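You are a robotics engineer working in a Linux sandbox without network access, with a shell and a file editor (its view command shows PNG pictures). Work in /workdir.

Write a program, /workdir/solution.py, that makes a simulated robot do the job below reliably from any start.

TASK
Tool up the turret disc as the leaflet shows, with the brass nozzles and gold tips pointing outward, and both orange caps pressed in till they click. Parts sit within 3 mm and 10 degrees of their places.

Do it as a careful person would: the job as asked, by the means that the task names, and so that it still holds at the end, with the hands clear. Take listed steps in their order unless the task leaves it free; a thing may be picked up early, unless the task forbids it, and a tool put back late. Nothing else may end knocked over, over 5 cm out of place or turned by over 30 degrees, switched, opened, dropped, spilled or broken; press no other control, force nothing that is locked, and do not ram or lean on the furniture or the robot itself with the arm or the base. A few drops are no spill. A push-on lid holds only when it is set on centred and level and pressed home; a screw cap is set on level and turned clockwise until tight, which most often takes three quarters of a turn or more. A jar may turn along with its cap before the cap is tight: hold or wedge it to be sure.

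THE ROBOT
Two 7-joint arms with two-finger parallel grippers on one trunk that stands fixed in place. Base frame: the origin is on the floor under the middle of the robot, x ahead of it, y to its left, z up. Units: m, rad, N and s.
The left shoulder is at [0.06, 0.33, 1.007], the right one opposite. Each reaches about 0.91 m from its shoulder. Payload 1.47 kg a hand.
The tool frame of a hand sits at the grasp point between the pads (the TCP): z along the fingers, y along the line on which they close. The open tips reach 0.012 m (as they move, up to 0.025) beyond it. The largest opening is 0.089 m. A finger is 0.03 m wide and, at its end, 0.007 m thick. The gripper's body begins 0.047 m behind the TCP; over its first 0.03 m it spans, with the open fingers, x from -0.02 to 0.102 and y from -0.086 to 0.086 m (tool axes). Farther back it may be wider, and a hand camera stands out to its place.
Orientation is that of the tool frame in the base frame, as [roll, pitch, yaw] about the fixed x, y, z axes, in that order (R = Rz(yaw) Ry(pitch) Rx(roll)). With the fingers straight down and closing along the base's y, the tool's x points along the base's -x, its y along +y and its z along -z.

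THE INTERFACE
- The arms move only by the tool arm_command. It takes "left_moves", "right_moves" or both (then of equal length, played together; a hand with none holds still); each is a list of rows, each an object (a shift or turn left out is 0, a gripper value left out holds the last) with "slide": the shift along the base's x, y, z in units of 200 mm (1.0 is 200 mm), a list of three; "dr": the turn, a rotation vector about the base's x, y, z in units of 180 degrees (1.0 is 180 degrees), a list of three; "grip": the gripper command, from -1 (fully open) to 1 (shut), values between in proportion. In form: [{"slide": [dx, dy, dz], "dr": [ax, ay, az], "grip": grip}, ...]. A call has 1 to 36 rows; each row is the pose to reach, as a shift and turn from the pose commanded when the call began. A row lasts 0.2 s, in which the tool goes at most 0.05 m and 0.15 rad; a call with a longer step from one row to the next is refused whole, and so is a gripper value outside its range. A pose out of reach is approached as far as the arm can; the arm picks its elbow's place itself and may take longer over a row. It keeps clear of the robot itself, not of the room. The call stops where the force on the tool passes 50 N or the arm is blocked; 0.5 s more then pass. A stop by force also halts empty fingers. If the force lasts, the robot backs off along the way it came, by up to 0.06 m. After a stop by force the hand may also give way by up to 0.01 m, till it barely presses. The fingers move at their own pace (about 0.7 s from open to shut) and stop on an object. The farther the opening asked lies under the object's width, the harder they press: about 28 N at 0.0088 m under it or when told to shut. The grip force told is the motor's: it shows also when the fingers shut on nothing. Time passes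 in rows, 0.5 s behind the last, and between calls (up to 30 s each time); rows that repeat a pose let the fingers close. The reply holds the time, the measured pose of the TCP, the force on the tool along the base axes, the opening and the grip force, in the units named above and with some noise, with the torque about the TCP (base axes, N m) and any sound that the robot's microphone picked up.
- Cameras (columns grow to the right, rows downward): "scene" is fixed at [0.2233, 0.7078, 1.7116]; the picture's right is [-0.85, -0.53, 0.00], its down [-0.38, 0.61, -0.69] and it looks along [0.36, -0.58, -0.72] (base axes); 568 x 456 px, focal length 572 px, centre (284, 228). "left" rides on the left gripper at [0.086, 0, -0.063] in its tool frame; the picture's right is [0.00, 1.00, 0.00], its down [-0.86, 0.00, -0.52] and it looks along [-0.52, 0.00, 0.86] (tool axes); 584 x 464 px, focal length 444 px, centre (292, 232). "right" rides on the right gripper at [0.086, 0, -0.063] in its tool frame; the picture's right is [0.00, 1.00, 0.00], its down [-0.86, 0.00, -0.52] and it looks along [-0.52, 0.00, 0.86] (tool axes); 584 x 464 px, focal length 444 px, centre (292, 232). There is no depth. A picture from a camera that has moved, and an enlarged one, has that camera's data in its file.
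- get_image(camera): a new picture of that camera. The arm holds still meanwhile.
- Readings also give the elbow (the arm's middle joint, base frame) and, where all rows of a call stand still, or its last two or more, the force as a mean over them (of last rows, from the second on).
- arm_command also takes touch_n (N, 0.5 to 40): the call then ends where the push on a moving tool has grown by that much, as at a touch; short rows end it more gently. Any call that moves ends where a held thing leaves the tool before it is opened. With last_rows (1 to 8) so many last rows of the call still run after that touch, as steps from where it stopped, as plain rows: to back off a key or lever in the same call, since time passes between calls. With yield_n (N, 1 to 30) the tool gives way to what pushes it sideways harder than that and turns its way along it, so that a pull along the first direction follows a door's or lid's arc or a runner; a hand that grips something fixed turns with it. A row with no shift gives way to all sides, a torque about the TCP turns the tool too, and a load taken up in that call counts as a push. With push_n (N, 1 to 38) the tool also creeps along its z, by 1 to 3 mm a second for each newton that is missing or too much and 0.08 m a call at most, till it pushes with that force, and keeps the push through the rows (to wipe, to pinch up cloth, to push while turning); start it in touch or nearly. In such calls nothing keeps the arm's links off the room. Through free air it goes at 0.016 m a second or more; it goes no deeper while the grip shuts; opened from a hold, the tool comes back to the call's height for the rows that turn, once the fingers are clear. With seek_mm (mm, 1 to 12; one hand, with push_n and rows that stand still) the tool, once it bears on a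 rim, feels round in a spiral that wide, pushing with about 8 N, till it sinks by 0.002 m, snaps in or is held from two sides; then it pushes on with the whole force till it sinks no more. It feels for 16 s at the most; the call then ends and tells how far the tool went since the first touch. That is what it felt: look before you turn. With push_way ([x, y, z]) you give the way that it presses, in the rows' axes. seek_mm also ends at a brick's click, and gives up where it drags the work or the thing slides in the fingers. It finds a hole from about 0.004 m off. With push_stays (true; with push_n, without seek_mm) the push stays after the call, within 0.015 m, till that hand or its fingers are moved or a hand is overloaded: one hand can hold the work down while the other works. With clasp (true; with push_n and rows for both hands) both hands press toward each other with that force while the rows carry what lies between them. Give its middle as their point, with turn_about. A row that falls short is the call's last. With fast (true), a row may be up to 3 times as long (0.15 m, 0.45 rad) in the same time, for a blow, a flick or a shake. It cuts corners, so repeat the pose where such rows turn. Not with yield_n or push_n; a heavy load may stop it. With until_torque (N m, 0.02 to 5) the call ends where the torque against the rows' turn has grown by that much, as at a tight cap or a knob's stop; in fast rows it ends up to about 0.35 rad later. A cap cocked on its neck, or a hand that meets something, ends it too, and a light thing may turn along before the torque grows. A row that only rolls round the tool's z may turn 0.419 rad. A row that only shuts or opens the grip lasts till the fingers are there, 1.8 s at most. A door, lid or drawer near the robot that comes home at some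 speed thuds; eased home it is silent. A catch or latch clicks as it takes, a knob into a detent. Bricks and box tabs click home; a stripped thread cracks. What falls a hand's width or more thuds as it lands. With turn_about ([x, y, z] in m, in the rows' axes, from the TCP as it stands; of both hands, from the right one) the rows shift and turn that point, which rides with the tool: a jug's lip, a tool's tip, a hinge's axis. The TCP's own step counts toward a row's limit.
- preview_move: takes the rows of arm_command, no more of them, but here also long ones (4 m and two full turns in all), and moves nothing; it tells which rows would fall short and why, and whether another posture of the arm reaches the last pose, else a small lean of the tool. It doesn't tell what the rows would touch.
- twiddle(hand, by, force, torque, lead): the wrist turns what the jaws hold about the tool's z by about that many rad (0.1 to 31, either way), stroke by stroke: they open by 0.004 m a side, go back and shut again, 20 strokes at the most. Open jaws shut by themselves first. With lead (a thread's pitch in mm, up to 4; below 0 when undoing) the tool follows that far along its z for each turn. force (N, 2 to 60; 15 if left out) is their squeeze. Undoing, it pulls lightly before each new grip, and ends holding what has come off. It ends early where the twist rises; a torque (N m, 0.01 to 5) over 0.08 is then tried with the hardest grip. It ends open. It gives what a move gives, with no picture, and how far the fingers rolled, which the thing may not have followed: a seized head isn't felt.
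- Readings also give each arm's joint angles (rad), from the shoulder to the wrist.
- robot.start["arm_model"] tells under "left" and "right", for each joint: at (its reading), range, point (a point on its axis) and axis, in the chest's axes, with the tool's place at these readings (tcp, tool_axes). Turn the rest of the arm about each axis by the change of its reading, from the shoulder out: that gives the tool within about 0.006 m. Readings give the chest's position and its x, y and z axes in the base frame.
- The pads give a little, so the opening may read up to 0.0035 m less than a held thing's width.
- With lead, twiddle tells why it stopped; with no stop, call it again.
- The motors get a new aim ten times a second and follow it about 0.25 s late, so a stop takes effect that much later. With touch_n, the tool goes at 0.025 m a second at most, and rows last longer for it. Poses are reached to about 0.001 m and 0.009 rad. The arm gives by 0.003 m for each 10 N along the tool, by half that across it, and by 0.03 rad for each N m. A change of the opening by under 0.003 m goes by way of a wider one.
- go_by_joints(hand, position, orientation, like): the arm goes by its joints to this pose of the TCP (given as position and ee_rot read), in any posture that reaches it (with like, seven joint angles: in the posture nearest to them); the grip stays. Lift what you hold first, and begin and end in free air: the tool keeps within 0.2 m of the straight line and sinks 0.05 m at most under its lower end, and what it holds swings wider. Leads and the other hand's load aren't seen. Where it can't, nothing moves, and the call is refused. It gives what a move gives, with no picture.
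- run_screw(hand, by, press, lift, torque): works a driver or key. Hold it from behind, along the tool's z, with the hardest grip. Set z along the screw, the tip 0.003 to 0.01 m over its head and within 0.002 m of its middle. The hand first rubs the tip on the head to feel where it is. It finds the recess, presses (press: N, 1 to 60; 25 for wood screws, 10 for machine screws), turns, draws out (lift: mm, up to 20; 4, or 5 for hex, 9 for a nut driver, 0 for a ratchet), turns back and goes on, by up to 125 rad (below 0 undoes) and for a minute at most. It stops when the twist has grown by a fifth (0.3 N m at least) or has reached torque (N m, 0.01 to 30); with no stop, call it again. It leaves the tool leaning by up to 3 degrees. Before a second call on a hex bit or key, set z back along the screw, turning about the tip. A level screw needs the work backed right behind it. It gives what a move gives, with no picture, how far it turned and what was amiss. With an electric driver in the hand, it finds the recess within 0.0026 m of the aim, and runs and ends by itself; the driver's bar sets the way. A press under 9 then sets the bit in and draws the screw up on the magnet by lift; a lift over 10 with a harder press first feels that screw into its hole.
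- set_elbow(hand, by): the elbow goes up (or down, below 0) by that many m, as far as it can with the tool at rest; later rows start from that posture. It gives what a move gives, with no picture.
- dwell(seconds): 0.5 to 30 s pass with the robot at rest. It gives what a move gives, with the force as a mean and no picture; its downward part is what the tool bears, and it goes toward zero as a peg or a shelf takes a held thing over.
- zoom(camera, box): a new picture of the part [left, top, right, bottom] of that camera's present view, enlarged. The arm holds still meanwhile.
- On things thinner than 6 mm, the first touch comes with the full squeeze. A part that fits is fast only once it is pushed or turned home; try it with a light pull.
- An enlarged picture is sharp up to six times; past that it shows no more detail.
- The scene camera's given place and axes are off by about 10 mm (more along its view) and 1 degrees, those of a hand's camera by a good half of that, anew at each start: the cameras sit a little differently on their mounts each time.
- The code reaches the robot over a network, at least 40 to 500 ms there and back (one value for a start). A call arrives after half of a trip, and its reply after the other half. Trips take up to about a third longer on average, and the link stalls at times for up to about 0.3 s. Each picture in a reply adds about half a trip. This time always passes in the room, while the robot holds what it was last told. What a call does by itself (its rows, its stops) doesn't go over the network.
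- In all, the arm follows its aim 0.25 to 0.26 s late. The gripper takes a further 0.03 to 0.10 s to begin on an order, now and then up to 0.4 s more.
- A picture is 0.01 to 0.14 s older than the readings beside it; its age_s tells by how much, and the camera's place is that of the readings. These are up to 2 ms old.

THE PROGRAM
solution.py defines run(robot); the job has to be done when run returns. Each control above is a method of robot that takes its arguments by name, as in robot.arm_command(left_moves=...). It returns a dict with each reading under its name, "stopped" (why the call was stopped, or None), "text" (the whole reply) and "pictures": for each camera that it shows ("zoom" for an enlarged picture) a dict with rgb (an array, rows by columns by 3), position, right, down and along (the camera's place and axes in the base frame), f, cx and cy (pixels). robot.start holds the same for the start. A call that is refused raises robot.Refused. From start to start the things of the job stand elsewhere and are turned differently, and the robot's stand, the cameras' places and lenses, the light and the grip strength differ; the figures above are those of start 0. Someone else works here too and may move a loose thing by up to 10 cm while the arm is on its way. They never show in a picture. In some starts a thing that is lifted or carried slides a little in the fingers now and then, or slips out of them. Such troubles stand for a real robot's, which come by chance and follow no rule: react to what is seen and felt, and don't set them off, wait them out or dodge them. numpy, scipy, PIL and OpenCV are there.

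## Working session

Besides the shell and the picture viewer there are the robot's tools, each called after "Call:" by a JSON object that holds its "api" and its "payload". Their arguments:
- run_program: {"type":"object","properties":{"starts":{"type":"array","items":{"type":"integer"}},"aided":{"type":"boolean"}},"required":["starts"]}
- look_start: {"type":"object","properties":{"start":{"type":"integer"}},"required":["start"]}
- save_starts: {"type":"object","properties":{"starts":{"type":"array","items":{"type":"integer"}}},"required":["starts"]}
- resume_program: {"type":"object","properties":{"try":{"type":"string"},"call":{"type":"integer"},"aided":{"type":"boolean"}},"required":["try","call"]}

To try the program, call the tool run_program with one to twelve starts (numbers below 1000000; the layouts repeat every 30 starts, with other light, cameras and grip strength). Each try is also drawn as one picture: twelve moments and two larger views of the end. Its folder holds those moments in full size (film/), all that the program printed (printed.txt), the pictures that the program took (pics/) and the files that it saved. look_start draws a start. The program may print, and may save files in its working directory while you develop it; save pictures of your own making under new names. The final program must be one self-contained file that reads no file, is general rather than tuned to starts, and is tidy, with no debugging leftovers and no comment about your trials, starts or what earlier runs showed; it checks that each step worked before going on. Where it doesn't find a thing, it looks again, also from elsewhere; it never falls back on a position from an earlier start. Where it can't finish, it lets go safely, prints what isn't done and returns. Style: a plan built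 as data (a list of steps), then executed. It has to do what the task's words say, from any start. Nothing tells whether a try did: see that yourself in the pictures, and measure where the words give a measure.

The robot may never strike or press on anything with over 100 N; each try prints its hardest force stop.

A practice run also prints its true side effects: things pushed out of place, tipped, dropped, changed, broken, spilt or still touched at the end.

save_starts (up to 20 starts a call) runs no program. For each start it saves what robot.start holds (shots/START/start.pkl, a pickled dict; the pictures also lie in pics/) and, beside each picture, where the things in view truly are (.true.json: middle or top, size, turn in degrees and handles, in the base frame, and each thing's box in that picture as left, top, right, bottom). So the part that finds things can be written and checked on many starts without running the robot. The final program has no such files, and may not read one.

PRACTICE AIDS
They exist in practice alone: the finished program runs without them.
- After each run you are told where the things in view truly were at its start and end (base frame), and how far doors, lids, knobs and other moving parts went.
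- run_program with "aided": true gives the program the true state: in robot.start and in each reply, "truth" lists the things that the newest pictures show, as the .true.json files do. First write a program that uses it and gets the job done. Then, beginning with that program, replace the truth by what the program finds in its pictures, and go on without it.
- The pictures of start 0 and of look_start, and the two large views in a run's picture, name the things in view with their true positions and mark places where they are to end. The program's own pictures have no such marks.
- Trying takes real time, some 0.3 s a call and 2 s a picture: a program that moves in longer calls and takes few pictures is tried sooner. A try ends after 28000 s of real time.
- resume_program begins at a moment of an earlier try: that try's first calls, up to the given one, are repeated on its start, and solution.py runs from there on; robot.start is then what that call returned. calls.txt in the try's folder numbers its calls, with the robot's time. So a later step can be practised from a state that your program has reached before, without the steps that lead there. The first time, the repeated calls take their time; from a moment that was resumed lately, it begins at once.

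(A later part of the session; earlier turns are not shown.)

```bash
cd /workdir; cat src/b_vision.py
```

```text
# ------------------------------------------------------------------ seeing

def ramp(value, low, high):
    return np.clip((value - low) / (high - low), 0, 1)


def colour_masks(rgb):
    """For each colour of the job, how much each pixel looks like it (0 to 1)."""
    image = cv2.GaussianBlur(rgb.astype(np.float32), (0, 0), 0.8)
    hue, _, value = cv2.split(cv2.cvtColor(image, cv2.COLOR_RGB2HSV))
    purity = (value - image.min(axis=2)) / (value + 12)
    light = value / np.percentile(value, 70)

    def tone(first, last, fade, least):
        off = np.abs((hue - (first + last) / 2 + 180) % 360 - 180) - (last - first) / 2
        return ramp(off, fade, 0) * ramp(purity, least - 0.2, least)

    blue = tone(190, 240, 15, 0.55)
    return {"red": tone(-15, 20, 10, 0.65), "orange": tone(18, 30, 6, 0.7), "yellow": tone(40, 54, 7, 0.62),
            "green": tone(80, 160, 25, 0.5), "blue": blue,
            "dark": ramp(light, 0.5, 0.3) * (1 - blue), "silver": ramp(light, 0.3, 0.5) * (1 - blue),
            "steel": np.maximum(ramp(light, 0.4, 0.25), ramp(purity, 0.33, 0.2) * ramp(light, 1.3, 0.6)) * (1 - tone(100, 190, 15, 0.3))}


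def sample(image, pixels, method=cv2.INTER_LINEAR):
    flat = np.asarray(pixels, np.float32).reshape(-1, 2)
    count = len(flat)
    flat = np.pad(flat, ((0, -count % 1024 + 1024), (0, 0))).reshape(-1, 1024, 2)
    values = cv2.remap(image, flat, None, method)
    return values.reshape((-1,) + image.shape[2:])[:count].reshape(pixels.shape[:-1] + image.shape[2:])


class Camera:
    """A hand camera and how it truly sits against the place that the robot reports."""

    def __init__(self, on_hand):
        self.on_hand, self.mount = on_hand, np.zeros(6)


def reported_pose(picture):
    axes = np.column_stack([picture["right"], picture["down"], picture["along"]])
    return Pose(picture["position"], Rotation.from_matrix(axes).as_matrix())


class View:
    """One picture of a hand camera."""

    def __init__(self, picture, camera, gap):
        self.camera, self.reported = camera, reported_pose(picture)
        self.hand, self.fingers = self.reported @ camera.on_hand.inverse(), Shape(*hand_shape(round(gap, 3)).solids[:4])
        self.f, self.centre = picture["f"], np.array([picture["cx"], picture["cy"]]) - 0.5
        rgb = np.asarray(picture["rgb"])
        self.size = np.array(rgb.shape[1::-1])
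        self.colours = colour_masks(rgb)
        self.image = cv2.GaussianBlur(16 * np.sqrt(rgb.astype(np.float32) + 8), (0, 0), 0.8)
        dx, dy = (cv2.Sobel(self.image, cv2.CV_32F, *order) / 8 for order in ((1, 0), (0, 1)))
        xx, yy, xy = (np.mean(a * b, axis=2) for a, b in ((dx, dx), (dy, dy), (dx, dy)))
        self.grain = np.dstack([xx - yy, 2 * xy]) / (xx + yy + 3.0 ** 2)[..., None]
        self.line_maps = {}

    @property
    def eye(self):
        return self.reported.nudged(self.camera.mount)

    def pixels(self, points):
        seen = self.eye.inward(points)
        return seen[..., :2] / np.maximum(seen[..., 2:], 1e-3) * self.f + self.centre

    def frames(self, points, margin=4):
        pixels = self.pixels(points)
        return np.all((pixels > margin) & (pixels < self.size - 1 - margin), axis=-1)

    def shows(self, points, things):
        """Whether the points are in the picture and hidden by neither the things nor the fingers."""
        eye = self.eye.p
        shown = self.frames(points)
        for shape, pose in [(self.fingers, self.hand)] + [(t.kind.shape, t.pose) for t in things]:
            way, middle = unit(points - eye), pose.outward(shape.middle) - eye
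            near = shown & (np.linalg.norm(np.cross(way, middle), axis=1) < shape.radius)
            if near.any():
                shown[near] = ~shape.hides(pose.inward(points[near]), pose.inward(eye))
        return shown

    def outline(self, thing, others=()):
        """The thing's edge points in view (its own frame), their pixels and the edges' normals there."""
        points, ways = thing.kind.shape.outline(thing.pose.inward(self.eye.p))
        world = thing.pose.outward(points)
        shown = (world[:, 2] > thing.floor - MM) & self.shows(world, [thing, *others])
        pixels = self.pixels(world[shown])
        along = self.pixels(thing.pose.outward(points[shown] + MM * ways[shown])) - pixels
        length = np.linalg.norm(along, axis=1)
        long_enough = length > 0.3 * np.max(length, initial=0)
        return points[shown][long_enough], pixels[long_enough], unit(along[long_enough])[:, ::-1] * [1, -1]

    def lines(self, blur):
        """For eight directions, how clearly an edge of that direction passes within `blur` pixels."""
        if blur not in self.line_maps:
            angles = np.arange(8) * np.pi / 4
            maps = np.maximum(self.grain @ np.float32([np.cos(angles), np.sin(angles)]), 0) ** 2
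            if blur:
                widened = cv2.dilate(maps, cv2.getStructuringElement(cv2.MORPH_ELLIPSE, (2 * blur + 1,) * 2))
                maps = (widened + np.minimum(cv2.GaussianBlur(maps, (0, 0), 0.8 * blur) * (1 + blur / 2), 1)) / 2
            self.line_maps[blur] = (maps - 0.6 * maps.mean(axis=2, keepdims=True)).astype(np.float16)
        return self.line_maps[blur]

    def unexplained(self, colour, known):
        """The colour's mask without the known things' patches of that colour."""
        mask = self.colours[colour].copy()
        for thing in known:
            for prism in (p for p in thing.kind.shape.prisms if p.colour == colour):
                corners = thing.pose.outward(prism.skin)
                if self.frames(corners).any():
                    patch = cv2.convexHull(np.rint(self.pixels(corners)).astype(np.int32))
                    cv2.polylines(cv2.fillConvexPoly(mask, patch, 0), [patch], True, 0, 5)
        return mask

    def edges(self, pixels, normals, reach):
        """Where the picture's edges lie within `reach` pixels of these, and which of them are clear."""
        steps = np.arange(-reach - 1, reach + 1.01, 0.25)
        line = pixels[:, None] + normals[:, None] * steps[:, None]
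        beside = (normals[:, ::-1] * [1, -1])[:, None]
        profile = sum(sample(self.image, line + k * beside, cv2.INTER_CUBIC) for k in (-1, 0, 1)) / 3
        slope, steps = np.linalg.norm(profile[:, 4:] - profile[:, :-4], axis=2) / np.sqrt(3), steps[2:-2]
        peak = (slope[:, 1:-1] >= slope[:, :-2]) & (slope[:, 1:-1] >= slope[:, 2:])
        best = 1 + np.argmax(peak * np.sqrt(slope[:, 1:-1]) * np.exp(-(steps[1:-1] / reach) ** 2), axis=1)
        a, b, c = (slope[np.arange(len(best)), best + k] for k in (-1, 0, 1))
        offset = steps[best] + 0.25 * np.clip(0.5 * (a - c) / np.minimum(a - 2 * b + c, -1e-6), -1, 1)
        return pixels + normals * offset[:, None], (b > 2.5) & (np.abs(offset) < reach)


def edge_match(thing, views, others=(), shifts=np.zeros((1, 3))):
    """How well the pictures' edges follow the thing's outline, for each shift of it (1 at best)."""
    total, count = np.zeros(len(shifts)), 0
    for view in views:
        points, _, normals = view.outline(thing, others)
        grain = sample(view.grain, view.pixels(thing.pose.outward(points) + shifts[:, None]))
        across = np.column_stack([normals[:, 0] ** 2 - normals[:, 1] ** 2, 2 * normals[:, 0] * normals[:, 1]])
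        total, count = total + np.sum(grain * across, axis=(1, 2)), count + len(points)
    return total / max(count, 20)


def colour_match(thing, views, others=()):
    """How well the least matching of the thing's colours is borne out (1 at best)."""
    seen = {}
    for prism in (p for p in thing.kind.shape.prisms if p.colour):
        spots, normals = thing.pose.outward(prism.spots), prism.spot_normals @ thing.pose.R.T
        for view in views:
            facing = np.sum(normals * unit(view.eye.p - spots), axis=1) > 0.25
            shown = facing & (spots[:, 2] > thing.floor + MM) & view.shows(spots, [thing, *others])
            seen.setdefault(prism.colour, []).extend(sample(view.colours[prism.colour], view.pixels(spots[shown])))
    return min((np.mean(values) for values in seen.values() if len(values) > 3), default=1.0)


def rated(thing, views, others=()):
    colour = ramp(colour_match(thing, views, others), 0.0, 0.4)
    return replace(thing, score=float(edge_match(thing, views, others)[0] * colour))


X, Y, Z, ROLL, PITCH, YAW = np.eye(6)
SURE = 0.4                      # the score from which a match counts


def edge_pairs(thing, view, others, reach):
    """The thing's outline points, each with the picture's edge next to it."""
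    points, pixels, normals = view.outline(thing, others)
    edges, clear = view.edges(pixels, normals, reach)
    return view, points[clear], edges[clear], normals[clear]


def adjusted(thing, pairs, freedoms, slack, cameras=()):
    """The thing moved along `freedoms` to bring the pairs together; the cameras' mounts are solved with it."""
    freedoms = np.array(freedoms)

    def misfit(values):
        move, mounts = values[:len(freedoms)] @ freedoms, values[len(freedoms):].reshape(-1, 6)
        for camera, mount in zip(cameras, mounts):
            camera.mount = mount
        pose = thing.pose.nudged(move)
        off = [np.sum((view.pixels(pose.outward(points)) - edges) * normals, axis=1) for view, points, edges, normals in pairs]
        return np.concatenate(off + [np.ravel([move, *mounts]) / 0.05])

    first = np.concatenate([np.zeros(len(freedoms))] + [camera.mount for camera in cameras])
    values = least_squares(misfit, first, loss="cauchy", f_scale=slack, x_scale=MM, max_nfev=20).x
    misfit(values)
    return replace(thing, pose=thing.pose.nudged(values[:len(freedoms)] @ freedoms))


def fitted(thing, views, freedoms, others=(), reaches=(4, 2.5, 2)):
    """The thing moved along `freedoms` till its outline lies on the pictures' edges."""
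    for reach in reaches:
        thing = adjusted(thing, [edge_pairs(thing, view, others, reach) for view in views], freedoms, reach / 6)
    return rated(thing, views, others)


def calibrated(disc, views):
    """The disc's place, solved together with the mounts of the cameras that took the views."""
    pairs = []
    shifts = grid(30 * MM, 1.5 * MM).reshape(-1, 3)
    for view in views:
        alone = replace(disc, pose=disc.pose + shifts[edge_match(disc, [view], (), shifts).argmax()], floor=disc.floor - 0.02)
        alone = fitted(alone, [view], np.eye(6), reaches=(12, 8, 4, 2))
        if alone.score > SURE:
            pairs.append(edge_pairs(alone, view, (), 2))
    cameras = list(dict.fromkeys(view.camera for view in views))
    for slack in (20, 2, 0.3):
        disc = adjusted(disc, pairs, (X, Y, Z, YAW), slack, cameras)
    return rated(replace(disc, floor=disc.pose.p[2] - 0.01), views)


def grid(half, step):
    steps = np.arange(-half, half + step / 2, step)
    return np.stack(np.meshgrid(steps, steps, [0.0], indexing="ij"), axis=-1)[:, :, 0]


def colour_spots(kind, views, heights, centre, count, known=()):
    """The points at these heights where the views agree on seeing the kind's colour, best first."""
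    plane = grid(0.22, 2 * MM) + centre * [1, 1, 0]
    masks = [view.unexplained(kind.colour, known) for view in views]
    size = np.clip(kind.mark[1] / (6 * MM), 1.5, 4)
    layers = []
    for height in heights:
        seen = [sample(mask, view.pixels(plane + UP * height)) for view, mask in zip(views, masks)]
        agreed = np.sum(seen, axis=0) - np.max(seen, axis=0)
        layers.append(cv2.GaussianBlur(agreed, (0, 0), size) - cv2.GaussianBlur(agreed, (0, 0), 4 + 2 * size))
    layers = np.array(layers)
    peaks = np.argwhere((layers == ndimage.maximum_filter(layers, (7, 11, 11))) & (layers > 0.02))
    layer, row, column = peaks[np.argsort(-layers[tuple(peaks.T)])].T
    spots = plane[row, column] + np.outer(np.asarray(heights)[layer], UP)
    return spots[np.sum([view.shows(spots, known) for view in views], axis=0) >= 2][:count]


def standing_at(kind, pivot, spot, foot, floor, views, yaws, shifts, others=()):
    """The best match for a thing of this kind that stands with its point `pivot` near the spot."""
    matches = []
    for yaw in yaws:
        pose = upright([*spot[:2], foot], yaw)
        thing = Thing(kind, pose + pose.R @ pivot * [-1, -1, 0], floor)
        scores = edge_match(thing, views, others, shifts.reshape(-1, 3))
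        matches.append(replace(thing, pose=thing.pose + shifts.reshape(-1, 3)[scores.argmax()], score=scores.max()))
    return best_of(matches)


def best_of(matches):
    return max(matches, key=lambda thing: thing.score, default=None)


def find_disc(views, centre):
    """The disc, found by its yellow arrow at whatever height."""
    guesses = [standing_at(DISC, DISC.mark[0], spot, spot[2], spot[2] - 0.01, views[:2], np.radians(range(0, 360, 5)), grid(8 * MM, 2 * MM))
               for spot in colour_spots(DISC, views, centre[2] + np.arange(-0.2, 0.2, 0.008), centre, 6)]
    return best_of(fitted(guess, views, (X, Y, Z, YAW), reaches=(10, 6, 4)) for guess in guesses)


def find_slab(kind, views, centre, table, others):
    guess = standing_at(kind, np.zeros(3), centre, table, table, views, np.radians(range(0, 180, 3)), grid(24 * MM, 2 * MM), others)
    return fitted(guess, views, (X, Y, YAW), others)


def find_racked(views, centre, table):
    """The parts that stand in racks; each spot goes to the kind that matches it best."""
    matches = []
    for kind in KINDS.values():
        foot, pivot = table + kind.racked[0], kind.mark[0]
        yaws, shifts = (np.radians(range(0, 360, 15)), grid(6 * MM, 2 * MM)) if kind.keyed else ([0], grid(12 * MM, 2 * MM))
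        for spot in colour_spots(kind, views, [foot + pivot[2]], centre, 14):
            guess = standing_at(kind, pivot, spot, foot, foot + kind.racked[1], views, yaws, shifts)
            if guess.score > SURE / 2 and sum(view.frames(spot) for view in views) >= len(views) - 1:
                matches.append(fitted(guess, views, (X, Y, YAW) if kind.keyed else (X, Y)))
    found = []
    for match in sorted(matches, key=lambda thing: -thing.score):
        if match.score > SURE and all(np.linalg.norm((match.middle - other.middle)[:2]) > 0.025 for other in found):
            found.append(match)
    return found


# ------------------------------------------------------------------ seeing a part in any pose

def likeness(shape, places, axes, views, blur, thin):
    """A quick score for many poses of a shape at once, from every `thin`th edge point, heedless of what hides what."""
    points, ways, first, second, sharp = (getattr(shape, name)[::thin] for name in ("points", "ways", "first", "second", "sharp"))
    sums = {}

    def add(name, which, values, weights):
        sums[name] = sums.get(name, 0) + np.array([np.bincount(which, w, len(places)) for w in (values * weights, weights)])

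    def project(view, turns, origins, local):
        seen = np.einsum("kij,kj->ki", turns, local) + origins
        column, row = np.clip(np.rint(seen[:, :2] / seen[:, 2:] * view.f + view.centre), 0, view.size - 1).astype(int).T
        return seen, row, column

    for view in views:
        turns, origins = view.eye.R.T @ axes, view.eye.inward(places)
        eyes = -np.einsum("nji,nj->ni", turns, origins)
        a, b = (eyes @ normals.T > np.sum(normals * points, axis=1) for normals in (first, second))
        which, shown = np.nonzero((a ^ b) | (sharp & a & b))
        seen, row, column = project(view, turns[which], origins[which], points[shown])
        way = np.einsum("kij,kj->ki", turns[which], ways[shown])
        way = way[:, :2] - seen[:, :2] * way[:, 2:] / seen[:, 2:]
        direction = np.rint(np.arctan2(-way[:, 0], way[:, 1]) * 8 / np.pi).astype(int) % 8
        add("edge", which, view.lines(blur)[row, column, direction], np.linalg.norm(way, axis=1))
        for prism in (p for p in shape.prisms if p.colour):
            some = slice(None, None, max(1, len(prism.spots) // 40))
            which, shown = np.nonzero(unit(eyes) @ prism.spot_normals[some].T > 0.25)
            _, row, column = project(view, turns[which], origins[which], prism.spots[some][shown])
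            add(prism.colour, which, view.colours[prism.colour][row, column], np.ones(len(which)))
    edge, *tints = (total / np.maximum(weight, 1) for total, weight in sums.values())
    return edge * (0.4 + 0.6 * np.mean(tints, axis=0))


RANDOM = np.random.default_rng(0)
# poses kept, offspring of each, their scatter in degrees and in mm, blur, thinning
GENERATIONS = ((60, 30, 14, 4, 4, 3), (24, 40, 8, 2.5, 3, 3), (12, 60, 5, 1.5, 1, 2), (6, 80, 3, 1, 0, 2), (4, 80, 1.5, 0.5, 0, 2))


def bred(kind, views, pivot, spots, axes):
    """The best poses that come of scattering the best of these again and again; the part's `pivot` is at the spots."""
    score = likeness(kind.shape, spots - axes @ pivot, axes, views, 6, 4)
    for keep, brood, degrees, mm, blur, thin in GENERATIONS:
        parents = np.repeat(np.argsort(-score)[:keep], brood)
        shift, twist = RANDOM.normal(size=(2, len(parents), 3)) * RANDOM.uniform(0.2, 1, (len(parents), 1))
        shift[::brood] = twist[::brood] = 0
        spots, axes = spots[parents] + shift * mm * MM, axes[parents] @ turn(twist * np.radians(degrees) * [0.7, 0.7, 2])
        score = likeness(kind.shape, spots - axes @ pivot, axes, views, blur, thin).reshape(-1, brood)
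        best = np.arange(len(score)) * brood + score.argmax(axis=1)
        spots, axes, score = spots[best], axes[best], score.max(axis=1)
    return [Pose(spot - R @ pivot, R) for spot, R in zip(spots, axes)]


def spins(count):
    return turn(np.outer(RANDOM.uniform(-np.pi, np.pi, count), UP))


def guesses_by_colour(kind, views, spots):
    count = 3000 if kind.keyed else 1000
    for spot in spots:
        yield from bred(kind, views, kind.mark[0], RANDOM.normal(spot, 2 * MM, (count, 3)), Rotation.random(count, RANDOM).as_matrix())


def guesses_for_holder(kind, views, centre, known):
    """A holder may lie on its nozzle, so it is also looked for wherever the surfaces look like steel."""
    for corner in grid(0.1, 0.2).reshape(-1, 3):
        spots = grid(0.1, 2 * MM).reshape(-1, 3) + (centre + corner) * [1, 1, 0]
        for thing in known:
            under = thing.kind.shape.hides(thing.pose.inward(spots), thing.pose.inward(centre + 100 * UP))
            spots[under, 2] = thing.skin[:, 2].max()
        spots += UP * 0.021
        spots = spots[sum(view.shows(spots, known) * sample(view.colours["steel"], view.pixels(spots)) for view in views) > 1.5]
        if len(spots):
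            tilts, quarters = np.radians(RANDOM.choice([90, 90, 105, 170], 8000)), RANDOM.integers(4, size=8000) * np.pi / 2
            axes = spins(8000) @ turn(np.outer(tilts, [0, 1, 0])) @ turn(np.outer(quarters, UP))
            yield from bred(kind, views, UP * 0.049, RANDOM.choice(spots, 8000), axes)


def guesses_like(thing, views):
    """The thing as it is, spun about its axis, slid along it and turned end for end."""
    yield thing.pose
    for flip, pivot in product((0, np.pi), (thing.kind.shape.middle * UP, thing.kind.mark[0] * UP)):
        axes = thing.pose.R @ turn([flip, 0, 0]) @ spins(600) @ turn(RANDOM.normal(0, 0.1, (600, 3)))
        spots = thing.pose.outward(RANDOM.normal(pivot, [2 * MM, 2 * MM, 6 * MM], (600, 3)))
        yield from bred(thing.kind, views, pivot, spots, axes)[:2]


def judged(kind, pose, views, known):
    """The guess fitted; it scores only if enough of it is seen, it rests on something and it enters nothing but a hole."""
    thing = fitted(Thing(kind, pose), views, np.eye(6), known, reaches=(3, 2))
    seen = sum(len(view.outline(thing, known)[0]) for view in views)
    whole = sum(len(kind.shape.outline(thing.pose.inward(view.eye.p))[0]) for view in views)
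    room = np.min([other.distance(thing.skin) for other in known], axis=0)
    lowest = thing.skin[:, 2] < thing.skin[:, 2].min() + 0.04
    in_hole = lowest & (np.abs(kind.shape.skin[:, 2] - kind.mark[0][2]) > 5 * MM) & (abs(thing.pose.R[2, 2]) > 0.35)
    apart = min(np.linalg.norm(thing.middle - other.middle) for other in known)
    possible = room.min() < 5 * MM and room[~in_hole].min() > -5 * MM and apart > 0.012
    return replace(thing, score=thing.score * ramp(seen / whole, 0, 0.4) * possible)


def find_stray(kind, views, centre, table, known, hunch=None):
    """The best match for a part that is none of the known things, however it lies."""
    guesses = [*guesses_by_colour(kind, views, colour_spots(kind, views, table + np.arange(0.004, 0.17, 0.005), centre, 10, known))]
    if hunch:
        guesses += guesses_like(hunch, views)
    elif kind.stage == "holder":
        guesses += guesses_for_holder(kind, views, centre, known)
    matches = sorted((judged(kind, pose, views, known) for pose in guesses), key=lambda thing: -thing.score)
    return best_of(judged(kind, pose, views, known) for match in matches[:2] for pose in guesses_like(match, views))


def find_held(part, hand, gap, views):
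    """The part, which was last known to be here, as it sits between this hand's pads now."""
    kind, closing, pads = part.kind, hand.R[:, 1], hand.outward(UP * 0.015)
    pivot = part.pose.inward(pads) * UP
    axes = turn(np.outer(RANDOM.normal(0, 0.4, 4000), closing)) @ part.pose.R @ spins(4000)
    spots = part.pose.outward(pivot) + RANDOM.normal(0, [6 * MM, 0, 6 * MM], (4000, 3)) @ hand.R.T + axes[:, :, 2] * RANDOM.normal(0, 8 * MM, (4000, 1))
    fingers = [Thing(Kind("hand", Shape(*hand_shape(round(gap, 3)).solids[:5])), hand)]
    matches = []
    for pose in [part.pose] + [pose for half in (slice(2000), slice(2000, None)) for pose in bred(kind, views, pivot, spots[half], axes[half])]:
        level = turn(np.cross(closing, pose.R[:, 2]) * (closing @ pose.R[:, 2])) @ pose.R
        pose = Pose(pose.outward(pivot) - level @ pivot, level)
        freedoms = [X, Y, Z, np.r_[0, 0, 0, closing @ level]] + [YAW] * kind.keyed
        match = fitted(Thing(kind, pose), views, freedoms, fingers, reaches=(8, 5, 3, 2))
        off_centre = (match.pose.p - part.pose.p) @ closing
        if abs(off_centre) < 5 * MM:
            matches.append(replace(match, pose=match.pose + -off_centre * closing))
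    return best_of(matches)
```

```bash
cd /workdir; cat src/c_arm.py src/d_plan.py
```

```text
# ------------------------------------------------------------------ moving

FULL_STRETCH = 0.640            # from the shoulder to the wrist's bend, a little short of the limit
FULL_ROLL = np.radians(176)


class Retry(Exception):
    """What was just tried has failed."""


class GiveUp(Exception):
    """The job can't go on."""


class Stance(Pose):
    """A pose of the hand: fingers down and camera toward an unwrapped heading, then swung about a level axis."""

    def __init__(self, p, heading, swing):
        super().__init__(p, turn(swing) @ hand_axes(heading, 0))
        self.heading, self.swing = heading, np.array(swing, float)

    def __add__(self, shift):
        return Stance(self.p + shift, self.heading, self.swing)

    def at_height(self, z):
        return self + UP * (z - self.p[2])

    def drawn_back(self, length):
        return self + -length * self.R[:, 2]

    def toward(self, goal, share):
        return Stance(*(a + share * (b - a) for a, b in ((self.p, goal.p), (self.heading, goal.heading), (self.swing, goal.swing))))


def leaning(p, heading, lean):
    """The stance whose fingers close level and lean toward the camera's side."""
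    return Stance(p, heading, lean * np.array([np.sin(heading), -np.cos(heading), 0]))


def between(start, goal, step=0.03, eased=True):
    """The stances of a straight move, one for each row."""
    angle = np.hypot(goal.heading - start.heading, np.linalg.norm(goal.swing - start.swing))
    rows = max(np.linalg.norm(goal.p - start.p) / step, angle / 0.09)
    shares = np.linspace(0, 1, int(rows) + (3 if eased else 2))[1:]
    return [start.toward(goal, s * s * (3 - 2 * s) if eased else s) for s in shares]


class Arm:
    """One arm: its latest readings, the stance that it is told to hold and its camera."""

    def __init__(self, robot, side):
        self.robot, self.side, self.sign = robot, side, 1 if side == "left" else -1
        start = robot.start
        self.shoulder = np.array(start["chest position"]) + np.array([0.06, 0.33 * self.sign, 0]) @ np.array(start["chest axes"])
        self.heard_click = False
        self.read(start)
        self.camera = Camera(self.pose.inverse() @ reported_pose(start["pictures"][side]))
        self.rest = leaning(self.shoulder + [0.44, 0.05 * self.sign, 0.045], 0.0, np.radians(20))
        self.stance = self.aim = None
        self.moves_since_contact = 0

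    def read(self, reply):
        axes = Rotation.from_euler("xyz", reply[f"{self.side}_ee_rot"]).as_matrix()
        self.pose = Pose(reply[f"{self.side}_position"], axes)
        self.gap, self.stopped = reply[f"{self.side}_finger_gap"], reply["stopped"] or ""
        self.heard_click |= "snap" in str(reply.get("heard"))

    def facing(self, p, swing, heading):
        """The stance whose fingers are swung toward the other arm."""
        return Stance(p, heading, [-self.sign * swing, 0, 0])

    def bearing(self, point):
        return np.arctan2(*(point - self.shoulder)[1::-1])

    def stretch(self, pose):
        fingers = pose.R[:, 2]
        home = self.shoulder - (pose.p - 0.247 * fingers)
        return np.linalg.norm(home - 0.076 * unit(home - fingers * (home @ fingers)))

    def roll(self, stance):
        return stance.heading - self.bearing(stance.p - 0.247 * stance.R[:, 2])

    def stance_of(self, pose):
        """The pose as a stance, with its heading on the side that the wrist can roll to."""
        fingers = pose.R[:, 2]
        swing = unit(np.cross(-UP, fingers)) * np.arccos(np.clip(-fingers[2], -1, 1))
        ahead = self.bearing(pose.p - 0.247 * fingers)
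        return Stance(pose.p, ahead + wrap(Pose(R=turn(-swing) @ pose.R).yaw - ahead), swing)

    def within_reach(self, stance):
        """The stance, drawn toward the shoulder as far as the arm's length asks."""
        while self.stretch(stance) > FULL_STRETCH and np.linalg.norm((stance.p - self.shoulder)[:2]) > 0.3:
            stance = stance + 2 * MM * unit((self.shoulder - stance.p) * [1, 1, 0])
        return stance

    def viewpoint(self, target, heading, lean, distance):
        """The stance from which the camera looks at the target."""
        camera = Pose(R=hand_axes(heading, lean)) @ self.camera.on_hand
        return self.within_reach(leaning(target - distance * camera.R[:, 2] - camera.p, heading, lean))

    def take_rest_posture(self):
        orientation = Rotation.from_matrix(self.rest.R).as_euler("xyz")
        self.read(self.robot.go_by_joints(hand=self.side, position=self.rest.p.tolist(), orientation=orientation.tolist(),
                                          like=[0, -0.2, 0, 1.9, 0, 1.0, 0]))
        self.stance = self.aim = self.rest
        self.moves_since_contact = 8

    def command(self, stances, opening=None, **options):
        """One call of rows. Rows count from the pose last commanded, so that is kept track of as `aim`."""
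        rows = [{"slide": ((s.p - self.aim.p) / 0.2).tolist(), "dr": (rotvec(s.R @ self.aim.R.T) / np.pi).tolist()} for s in stances]
        if opening is not None:
            rows[0]["grip"] = float(np.clip(1 - 2 * opening / WIDEST, -1, 1))
        self.read(self.robot.arm_command(**{f"{self.side}_moves": rows}, **options))
        self.stance = self.aim = stances[-1]
        off, twist = self.pose.p - self.aim.p, rotvec(self.pose.R @ self.aim.R.T)
        if self.stopped or "push_n" in options or np.linalg.norm(off) > 0.01 or np.linalg.norm(twist) > 0.08:
            self.stance = self.aim = self.stance_of(self.pose)
            self.moves_since_contact = 0
        return self.stance is stances[-1]

    def follow(self, stances, opening=None):
        """Runs through the stances in free air."""
        stances = stances + stances[-1:]
        for first in range(0, len(stances), 24):
            if not self.command(stances[first:first + 24], opening):
                raise Retry(f"the {self.side} arm did not get there ({self.stopped or 'out of reach'})")
        self.moves_since_contact += 1
        share = 1 / (1 + min(self.moves_since_contact, 8))
        off, twist = self.pose.p - self.aim.p, rotvec(self.pose.R @ self.aim.R.T)
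        self.aim = Pose(self.aim.p + share * np.clip(off, -2 * MM, 2 * MM), turn(share * np.clip(twist, -0.01, 0.01)) @ self.aim.R)

    def move(self, goal, step=0.02):
        self.follow([self.within_reach(stance) for stance in between(self.stance, goal, step)], None)

    def feel(self, goal, way, newtons, step=4 * MM):
        """Goes this way to the goal, or till the push on the hand has grown by so much."""
        start, settled = goal + way * ((self.stance.p - goal.p) @ way), self.moves_since_contact
        self.command([self.within_reach(stance) for stance in between(start, goal, step, eased=False)], touch_n=newtons)
        if "as much as was asked" in self.stopped:
            self.stance = self.aim = goal + way * ((self.pose.p - goal.p) @ way)
            self.moves_since_contact = settled

    def open_to(self, opening):
        self.command([self.stance] * 2, opening)

    def look(self):
        return View(self.robot.get_image(camera=self.side)["pictures"][self.side], self.camera, self.gap)


# ------------------------------------------------------------------ planning

@dataclass(frozen=True)
class Step:
    kind: Kind
    station: int

    def __str__(self):
        return f"{self.kind.name} at station {self.station}"


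def make_plan():
    return [Step(KINDS[name], station) for stage in LEAFLET_STAGES
            for station, names in STATION_LIST.items() for name in names if KINDS[name].stage == stage]


OPENINGS = {0.022: 0.0, 0.012: 0.3, 0.006: 0.8}     # over a part's width to take it, and what each costs
OPEN_TO_LEAVE = 0.012
HOVER = 0.022                                       # of a part's foot over the rim of its hole
PAD = 0.015                                         # half a pad's width
STEEPEST = np.radians(42)                           # of the fingers against the plumb line, near the table


@dataclass(frozen=True, eq=False)
class Grip:
    """The hand's pose in a part's frame, the width between the pads and how poor a grip it is."""
    pose: Pose
    width: float
    cost: float
    lean: float


def span(kind, low, high, heading):
    """The width of this stretch of a part along the line on which the hand closes, and where its middle is."""
    points = np.vstack([solid.points for solid in kind.shape.solids])
    across = points[(points[:, 2] >= low * MM) & (points[:, 2] <= high * MM)] @ [-np.sin(heading), np.cos(heading), 0]
    return np.ptp(across), (across.max() + across.min()) / 2


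@cache
def seating_grips(kind):
    """The grips from above, which leave the foot free to go into its hole."""
    grips = []
    for low, back, headings in kind.pinches:
        for heading, lean in product(headings, np.radians([10, 15, 20, 25])):
            width, aside = span(kind, low, np.inf, heading)
            pose = upright([0, 0, 0], heading) @ Pose([-back * MM, aside, low * MM], hand_axes(0, lean)) @ Pose([PAD, 0, -finger_length(width)])
            grips.append(Grip(pose, width, 20 * (lean - np.radians(15)) ** 2, lean))
    return grips


@cache
def spare_grips(kind):
    """The grips from any side. Those that leave no room for the other hand's seating grip cost more."""
    grips, free_from = [], min(low for low, _, _ in kind.pinches) * MM
    for low, high, headings in kind.zones:
        spans = [span(kind, low, high, heading) for heading in headings]
        width, aside = spans[0]
        axis = np.outer(np.arange(low, high) + 0.5, UP) * MM
        skin = upright([0, 0, 0], headings[0]).inward(kind.shape.skin)
        wider = skin[np.abs(skin[:, 1] - aside) > width / 2 + MM]
        heights = np.arange(low - 12, high + 13, 3 if high - low < 40 else 8) * MM
        for lean, past, height in product(np.radians(range(-165, 181, 15)), (0.0028, 0.0045, 0.0065, 0.010, 0.015), heights):
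            tips = Pose([np.copysign(1, lean) * (past - PAD * abs(np.cos(lean))), 0, height], hand_axes(0, lean))
            on_pad, off_pad = (np.minimum(PAD - np.abs(x), -z) for x, _, z in (tips.inward(axis).T, tips.inward(wider).T))
            purchase, margin = np.clip(on_pad, 0, 5 * MM).sum() / MM, -off_pad.max(initial=-1)
            if purchase > 12 and margin > MM:
                blocks = tips.outward([[x, 0, z] for x in (-PAD, PAD) for z in (0, -0.025)])[:, 2].max() > free_from - 3 * MM
                cost = 1.5 * ramp(purchase, 80, 10) + 0.6 * ramp(margin, 3 * MM, MM) + 1.5 * blocks
                hand = tips @ Pose([0, 0, -finger_length(width)])
                grips += [Grip(upright([0, 0, 0], heading) @ (hand + [0, across, 0]), size, cost, lean)
                          for heading, (size, across) in zip(headings, spans)]
    return grips


def cheapest(options, extra):
    """Of (cost, option) pairs the one that is cheapest with its `extra` cost, which is worked out only where it can matter."""
    least, best = np.inf, None
    for cost, option in sorted(options, key=lambda pair: pair[0]):
        if cost >= least:
            break
        total = cost + extra(option, least - cost)
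        if total < least:
            least, best = total, option
    return least, best


def strain(arm, stance, rise=0.0):
    """What it costs the arm to work in this stance and to rise from it; infinite where it can't."""
    stretch, roll = max(arm.stretch(stance), arm.stretch(stance + UP * rise)), abs(arm.roll(stance))
    return np.inf if stretch > FULL_STRETCH or roll > FULL_ROLL else ramp(stretch, 0.58, FULL_STRETCH) + 3 * (roll / np.pi) ** 2


def crowding(pose, gap, things):
    """What it costs to have the hand so near these things; infinite where it would more than graze one."""
    room = gaps(hand_shape(round(gap, 3)), pose, things)
    return np.inf if room.min() < -MM else np.sum(ramp(room, 0.012, 0) ** 2 + 4 * ramp(room, MM, -MM))


def tried_before(stance, failed):
    return 2 * sum(np.linalg.norm(stance.p - old.p) < 0.02 and np.linalg.norm(stance.R - old.R) < 0.4 for old in failed)


def steepness(pose):
    return np.arccos(np.clip(-pose.R[2, 2], -1, 1))


def seating(arm, held, width, place, things):
    """The cost and the stance of the best way to have the part, so held, at its place."""
    hands = [place.pose @ upright([0, 0, 0], yaw) @ held.inverse() for yaw in ([0] if place.kind.keyed else ALL_ROUND)]
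    stances = [arm.stance_of(hand) for hand in hands if steepness(hand) < STEEPEST]
    return cheapest([(strain(arm, stance, place.kind.seated[1] + 0.008), stance) for stance in stances],
                    lambda stance, _: crowding(stance, width + OPEN_TO_LEAVE, things))


@dataclass(eq=False)
class Errand:
    """One way for an arm to take a part from among the things `around`."""
    arm: Arm
    part: Thing
    grip: Grip
    around: list
    spare: float = None         # how much wider than the part the fingers come

    @cached_property
    def stance(self):
        return self.arm.stance_of(self.part.pose @ self.grip.pose)


def best_errand(options, place, things, failed):
    """The least awkward of (cost, errand) pairs, or None. With a place, the part has to be seated there by the same grip."""
    seatings = {}

    def extra(errand, budget):
        arm, part, grip, stance = errand.arm, errand.part, errand.grip, errand.stance
        cost = strain(arm, stance, part.kind.racked[1] + 0.008)
        cost += tried_before(stance, failed)
        if place and cost < budget:
            key = arm, grip if part.kind.keyed else grip.lean
            if key not in seatings:
                seatings[key] = seating(arm, grip.pose.inverse(), grip.width, place, things)[0]
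            cost += seatings[key]
        if cost >= budget or np.isinf(crowding(stance, grip.width, errand.around)) or \
                gaps(hand_shape(round(grip.width + 6 * MM, 3)), stance, [part]).min() < 0.5 * MM:
            return np.inf
        crowded, errand.spare = cheapest([(price, spare) for spare, price in OPENINGS.items()],
                                         lambda spare, _: crowding(stance, grip.width + spare, errand.around))
        return cost + crowded

    return cheapest(options, extra)[1]


def pick_ups(arms, part, grips, things):
    """The errands that take the part where it is."""
    around = [thing for thing in things if thing is not part]
    fingers = np.array([grip.pose.R[:, 2] for grip in grips]) @ part.pose.R.T
    leans = np.arccos(np.clip(-fingers[:, 2], -1, 1))
    return [(grip.cost + ramp(lean, np.radians(15), STEEPEST) ** 2, Errand(arm, part, grip, around))
            for grip, lean in zip(grips, leans) if lean < STEEPEST for arm in arms]


def hand_overs(giver, load, taker, grips, meeting):
    """The errands that take the part out of the giver's hand; the two hands lean toward each other alike."""
    hands = [Kind("hand", hand_shape(round(giver.gap + more, 3))) for more in (0, OPEN_TO_LEAVE)]
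    options = []
    for grip in grips:
        taking = load.pose.R @ grip.pose.R[:, 2]
        swing = np.arccos(np.clip(taking[2], -1, 1)) / 2
        if np.radians(35) < swing < np.radians(85):
            down, over = unit(UP + taking), unit(taking - UP) * giver.sign
            hand = Pose(meeting, np.array([np.cross(down, over), over, -down]))
            heading = abs(giver.stance_of(hand).heading)
            if heading < np.radians(135):
                part = Thing(load.kind, hand @ load.pose)
                cost = grip.cost + (swing - np.radians(52)) ** 2 / 0.3 + (heading / np.pi) ** 2
                options.append((cost, Errand(taker, part, grip, [Thing(kind, hand) for kind in hands])))
    return options


STROKE = 0.016                  # of the fingertips over a part, which rolls half as far


def best_nudge(arms, part, things, failed):
    """The arm, the stance and the way in which shut fingertips, set on the part, draw it into the open."""
    around, skin, options = [thing for thing in things if thing is not part], part.skin, []
    bearing = np.arctan2(*part.pose.R[1::-1, 2])
    for arm, quarter in product(arms, range(4)):
        way = turn(UP * (bearing + quarter * np.pi / 2))[:, 0]
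        moved = part.pose + way * STROKE
        beyond = np.linalg.norm((part.middle + way * STROKE - arm.shoulder)[:2]) - 0.62
        gain = 2 * np.sum(ramp(gaps(part.kind.shape, moved, around), 0.03, -0.005)) + 100 * max(beyond - 0.1, 0) + 10 * abs(beyond)
        outward = arm.bearing(part.middle)
        for along, heading, lean in product((0, -0.3, 0.3), range(4), np.radians([0, 10, 20, 30])):
            point = part.pose.outward(part.kind.shape.middle * [1, 1, 1 + along])
            point[2] = skin[np.linalg.norm((skin - point)[:, :2], axis=1) < 0.012, 2].max(initial=point[2])
            stance = arm.stance_of(Stance(point, bearing + heading * np.pi / 2, leaning(point, outward, lean).swing))
            corners = np.array([[x, y, finger_length(0)] for x in (-PAD, PAD) for y in (-0.007, 0.007)]) @ stance.R.T
            stance = stance + -(corners[np.argsort(corners @ way)[:2]].mean(axis=0) + 4 * MM * way)
            cost = gain + (quarter % 2 == 0) + abs(along) + lean + strain(arm, stance, 0.03) + tried_before(stance, failed)
            options.append((cost, (arm, stance, way)))
    return cheapest(options, lambda nudge, _: sum(crowding(nudge[1] + nudge[2] * gone, 0.0, around) for gone in (0, 1.5 * STROKE)) / 4)[1]
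```

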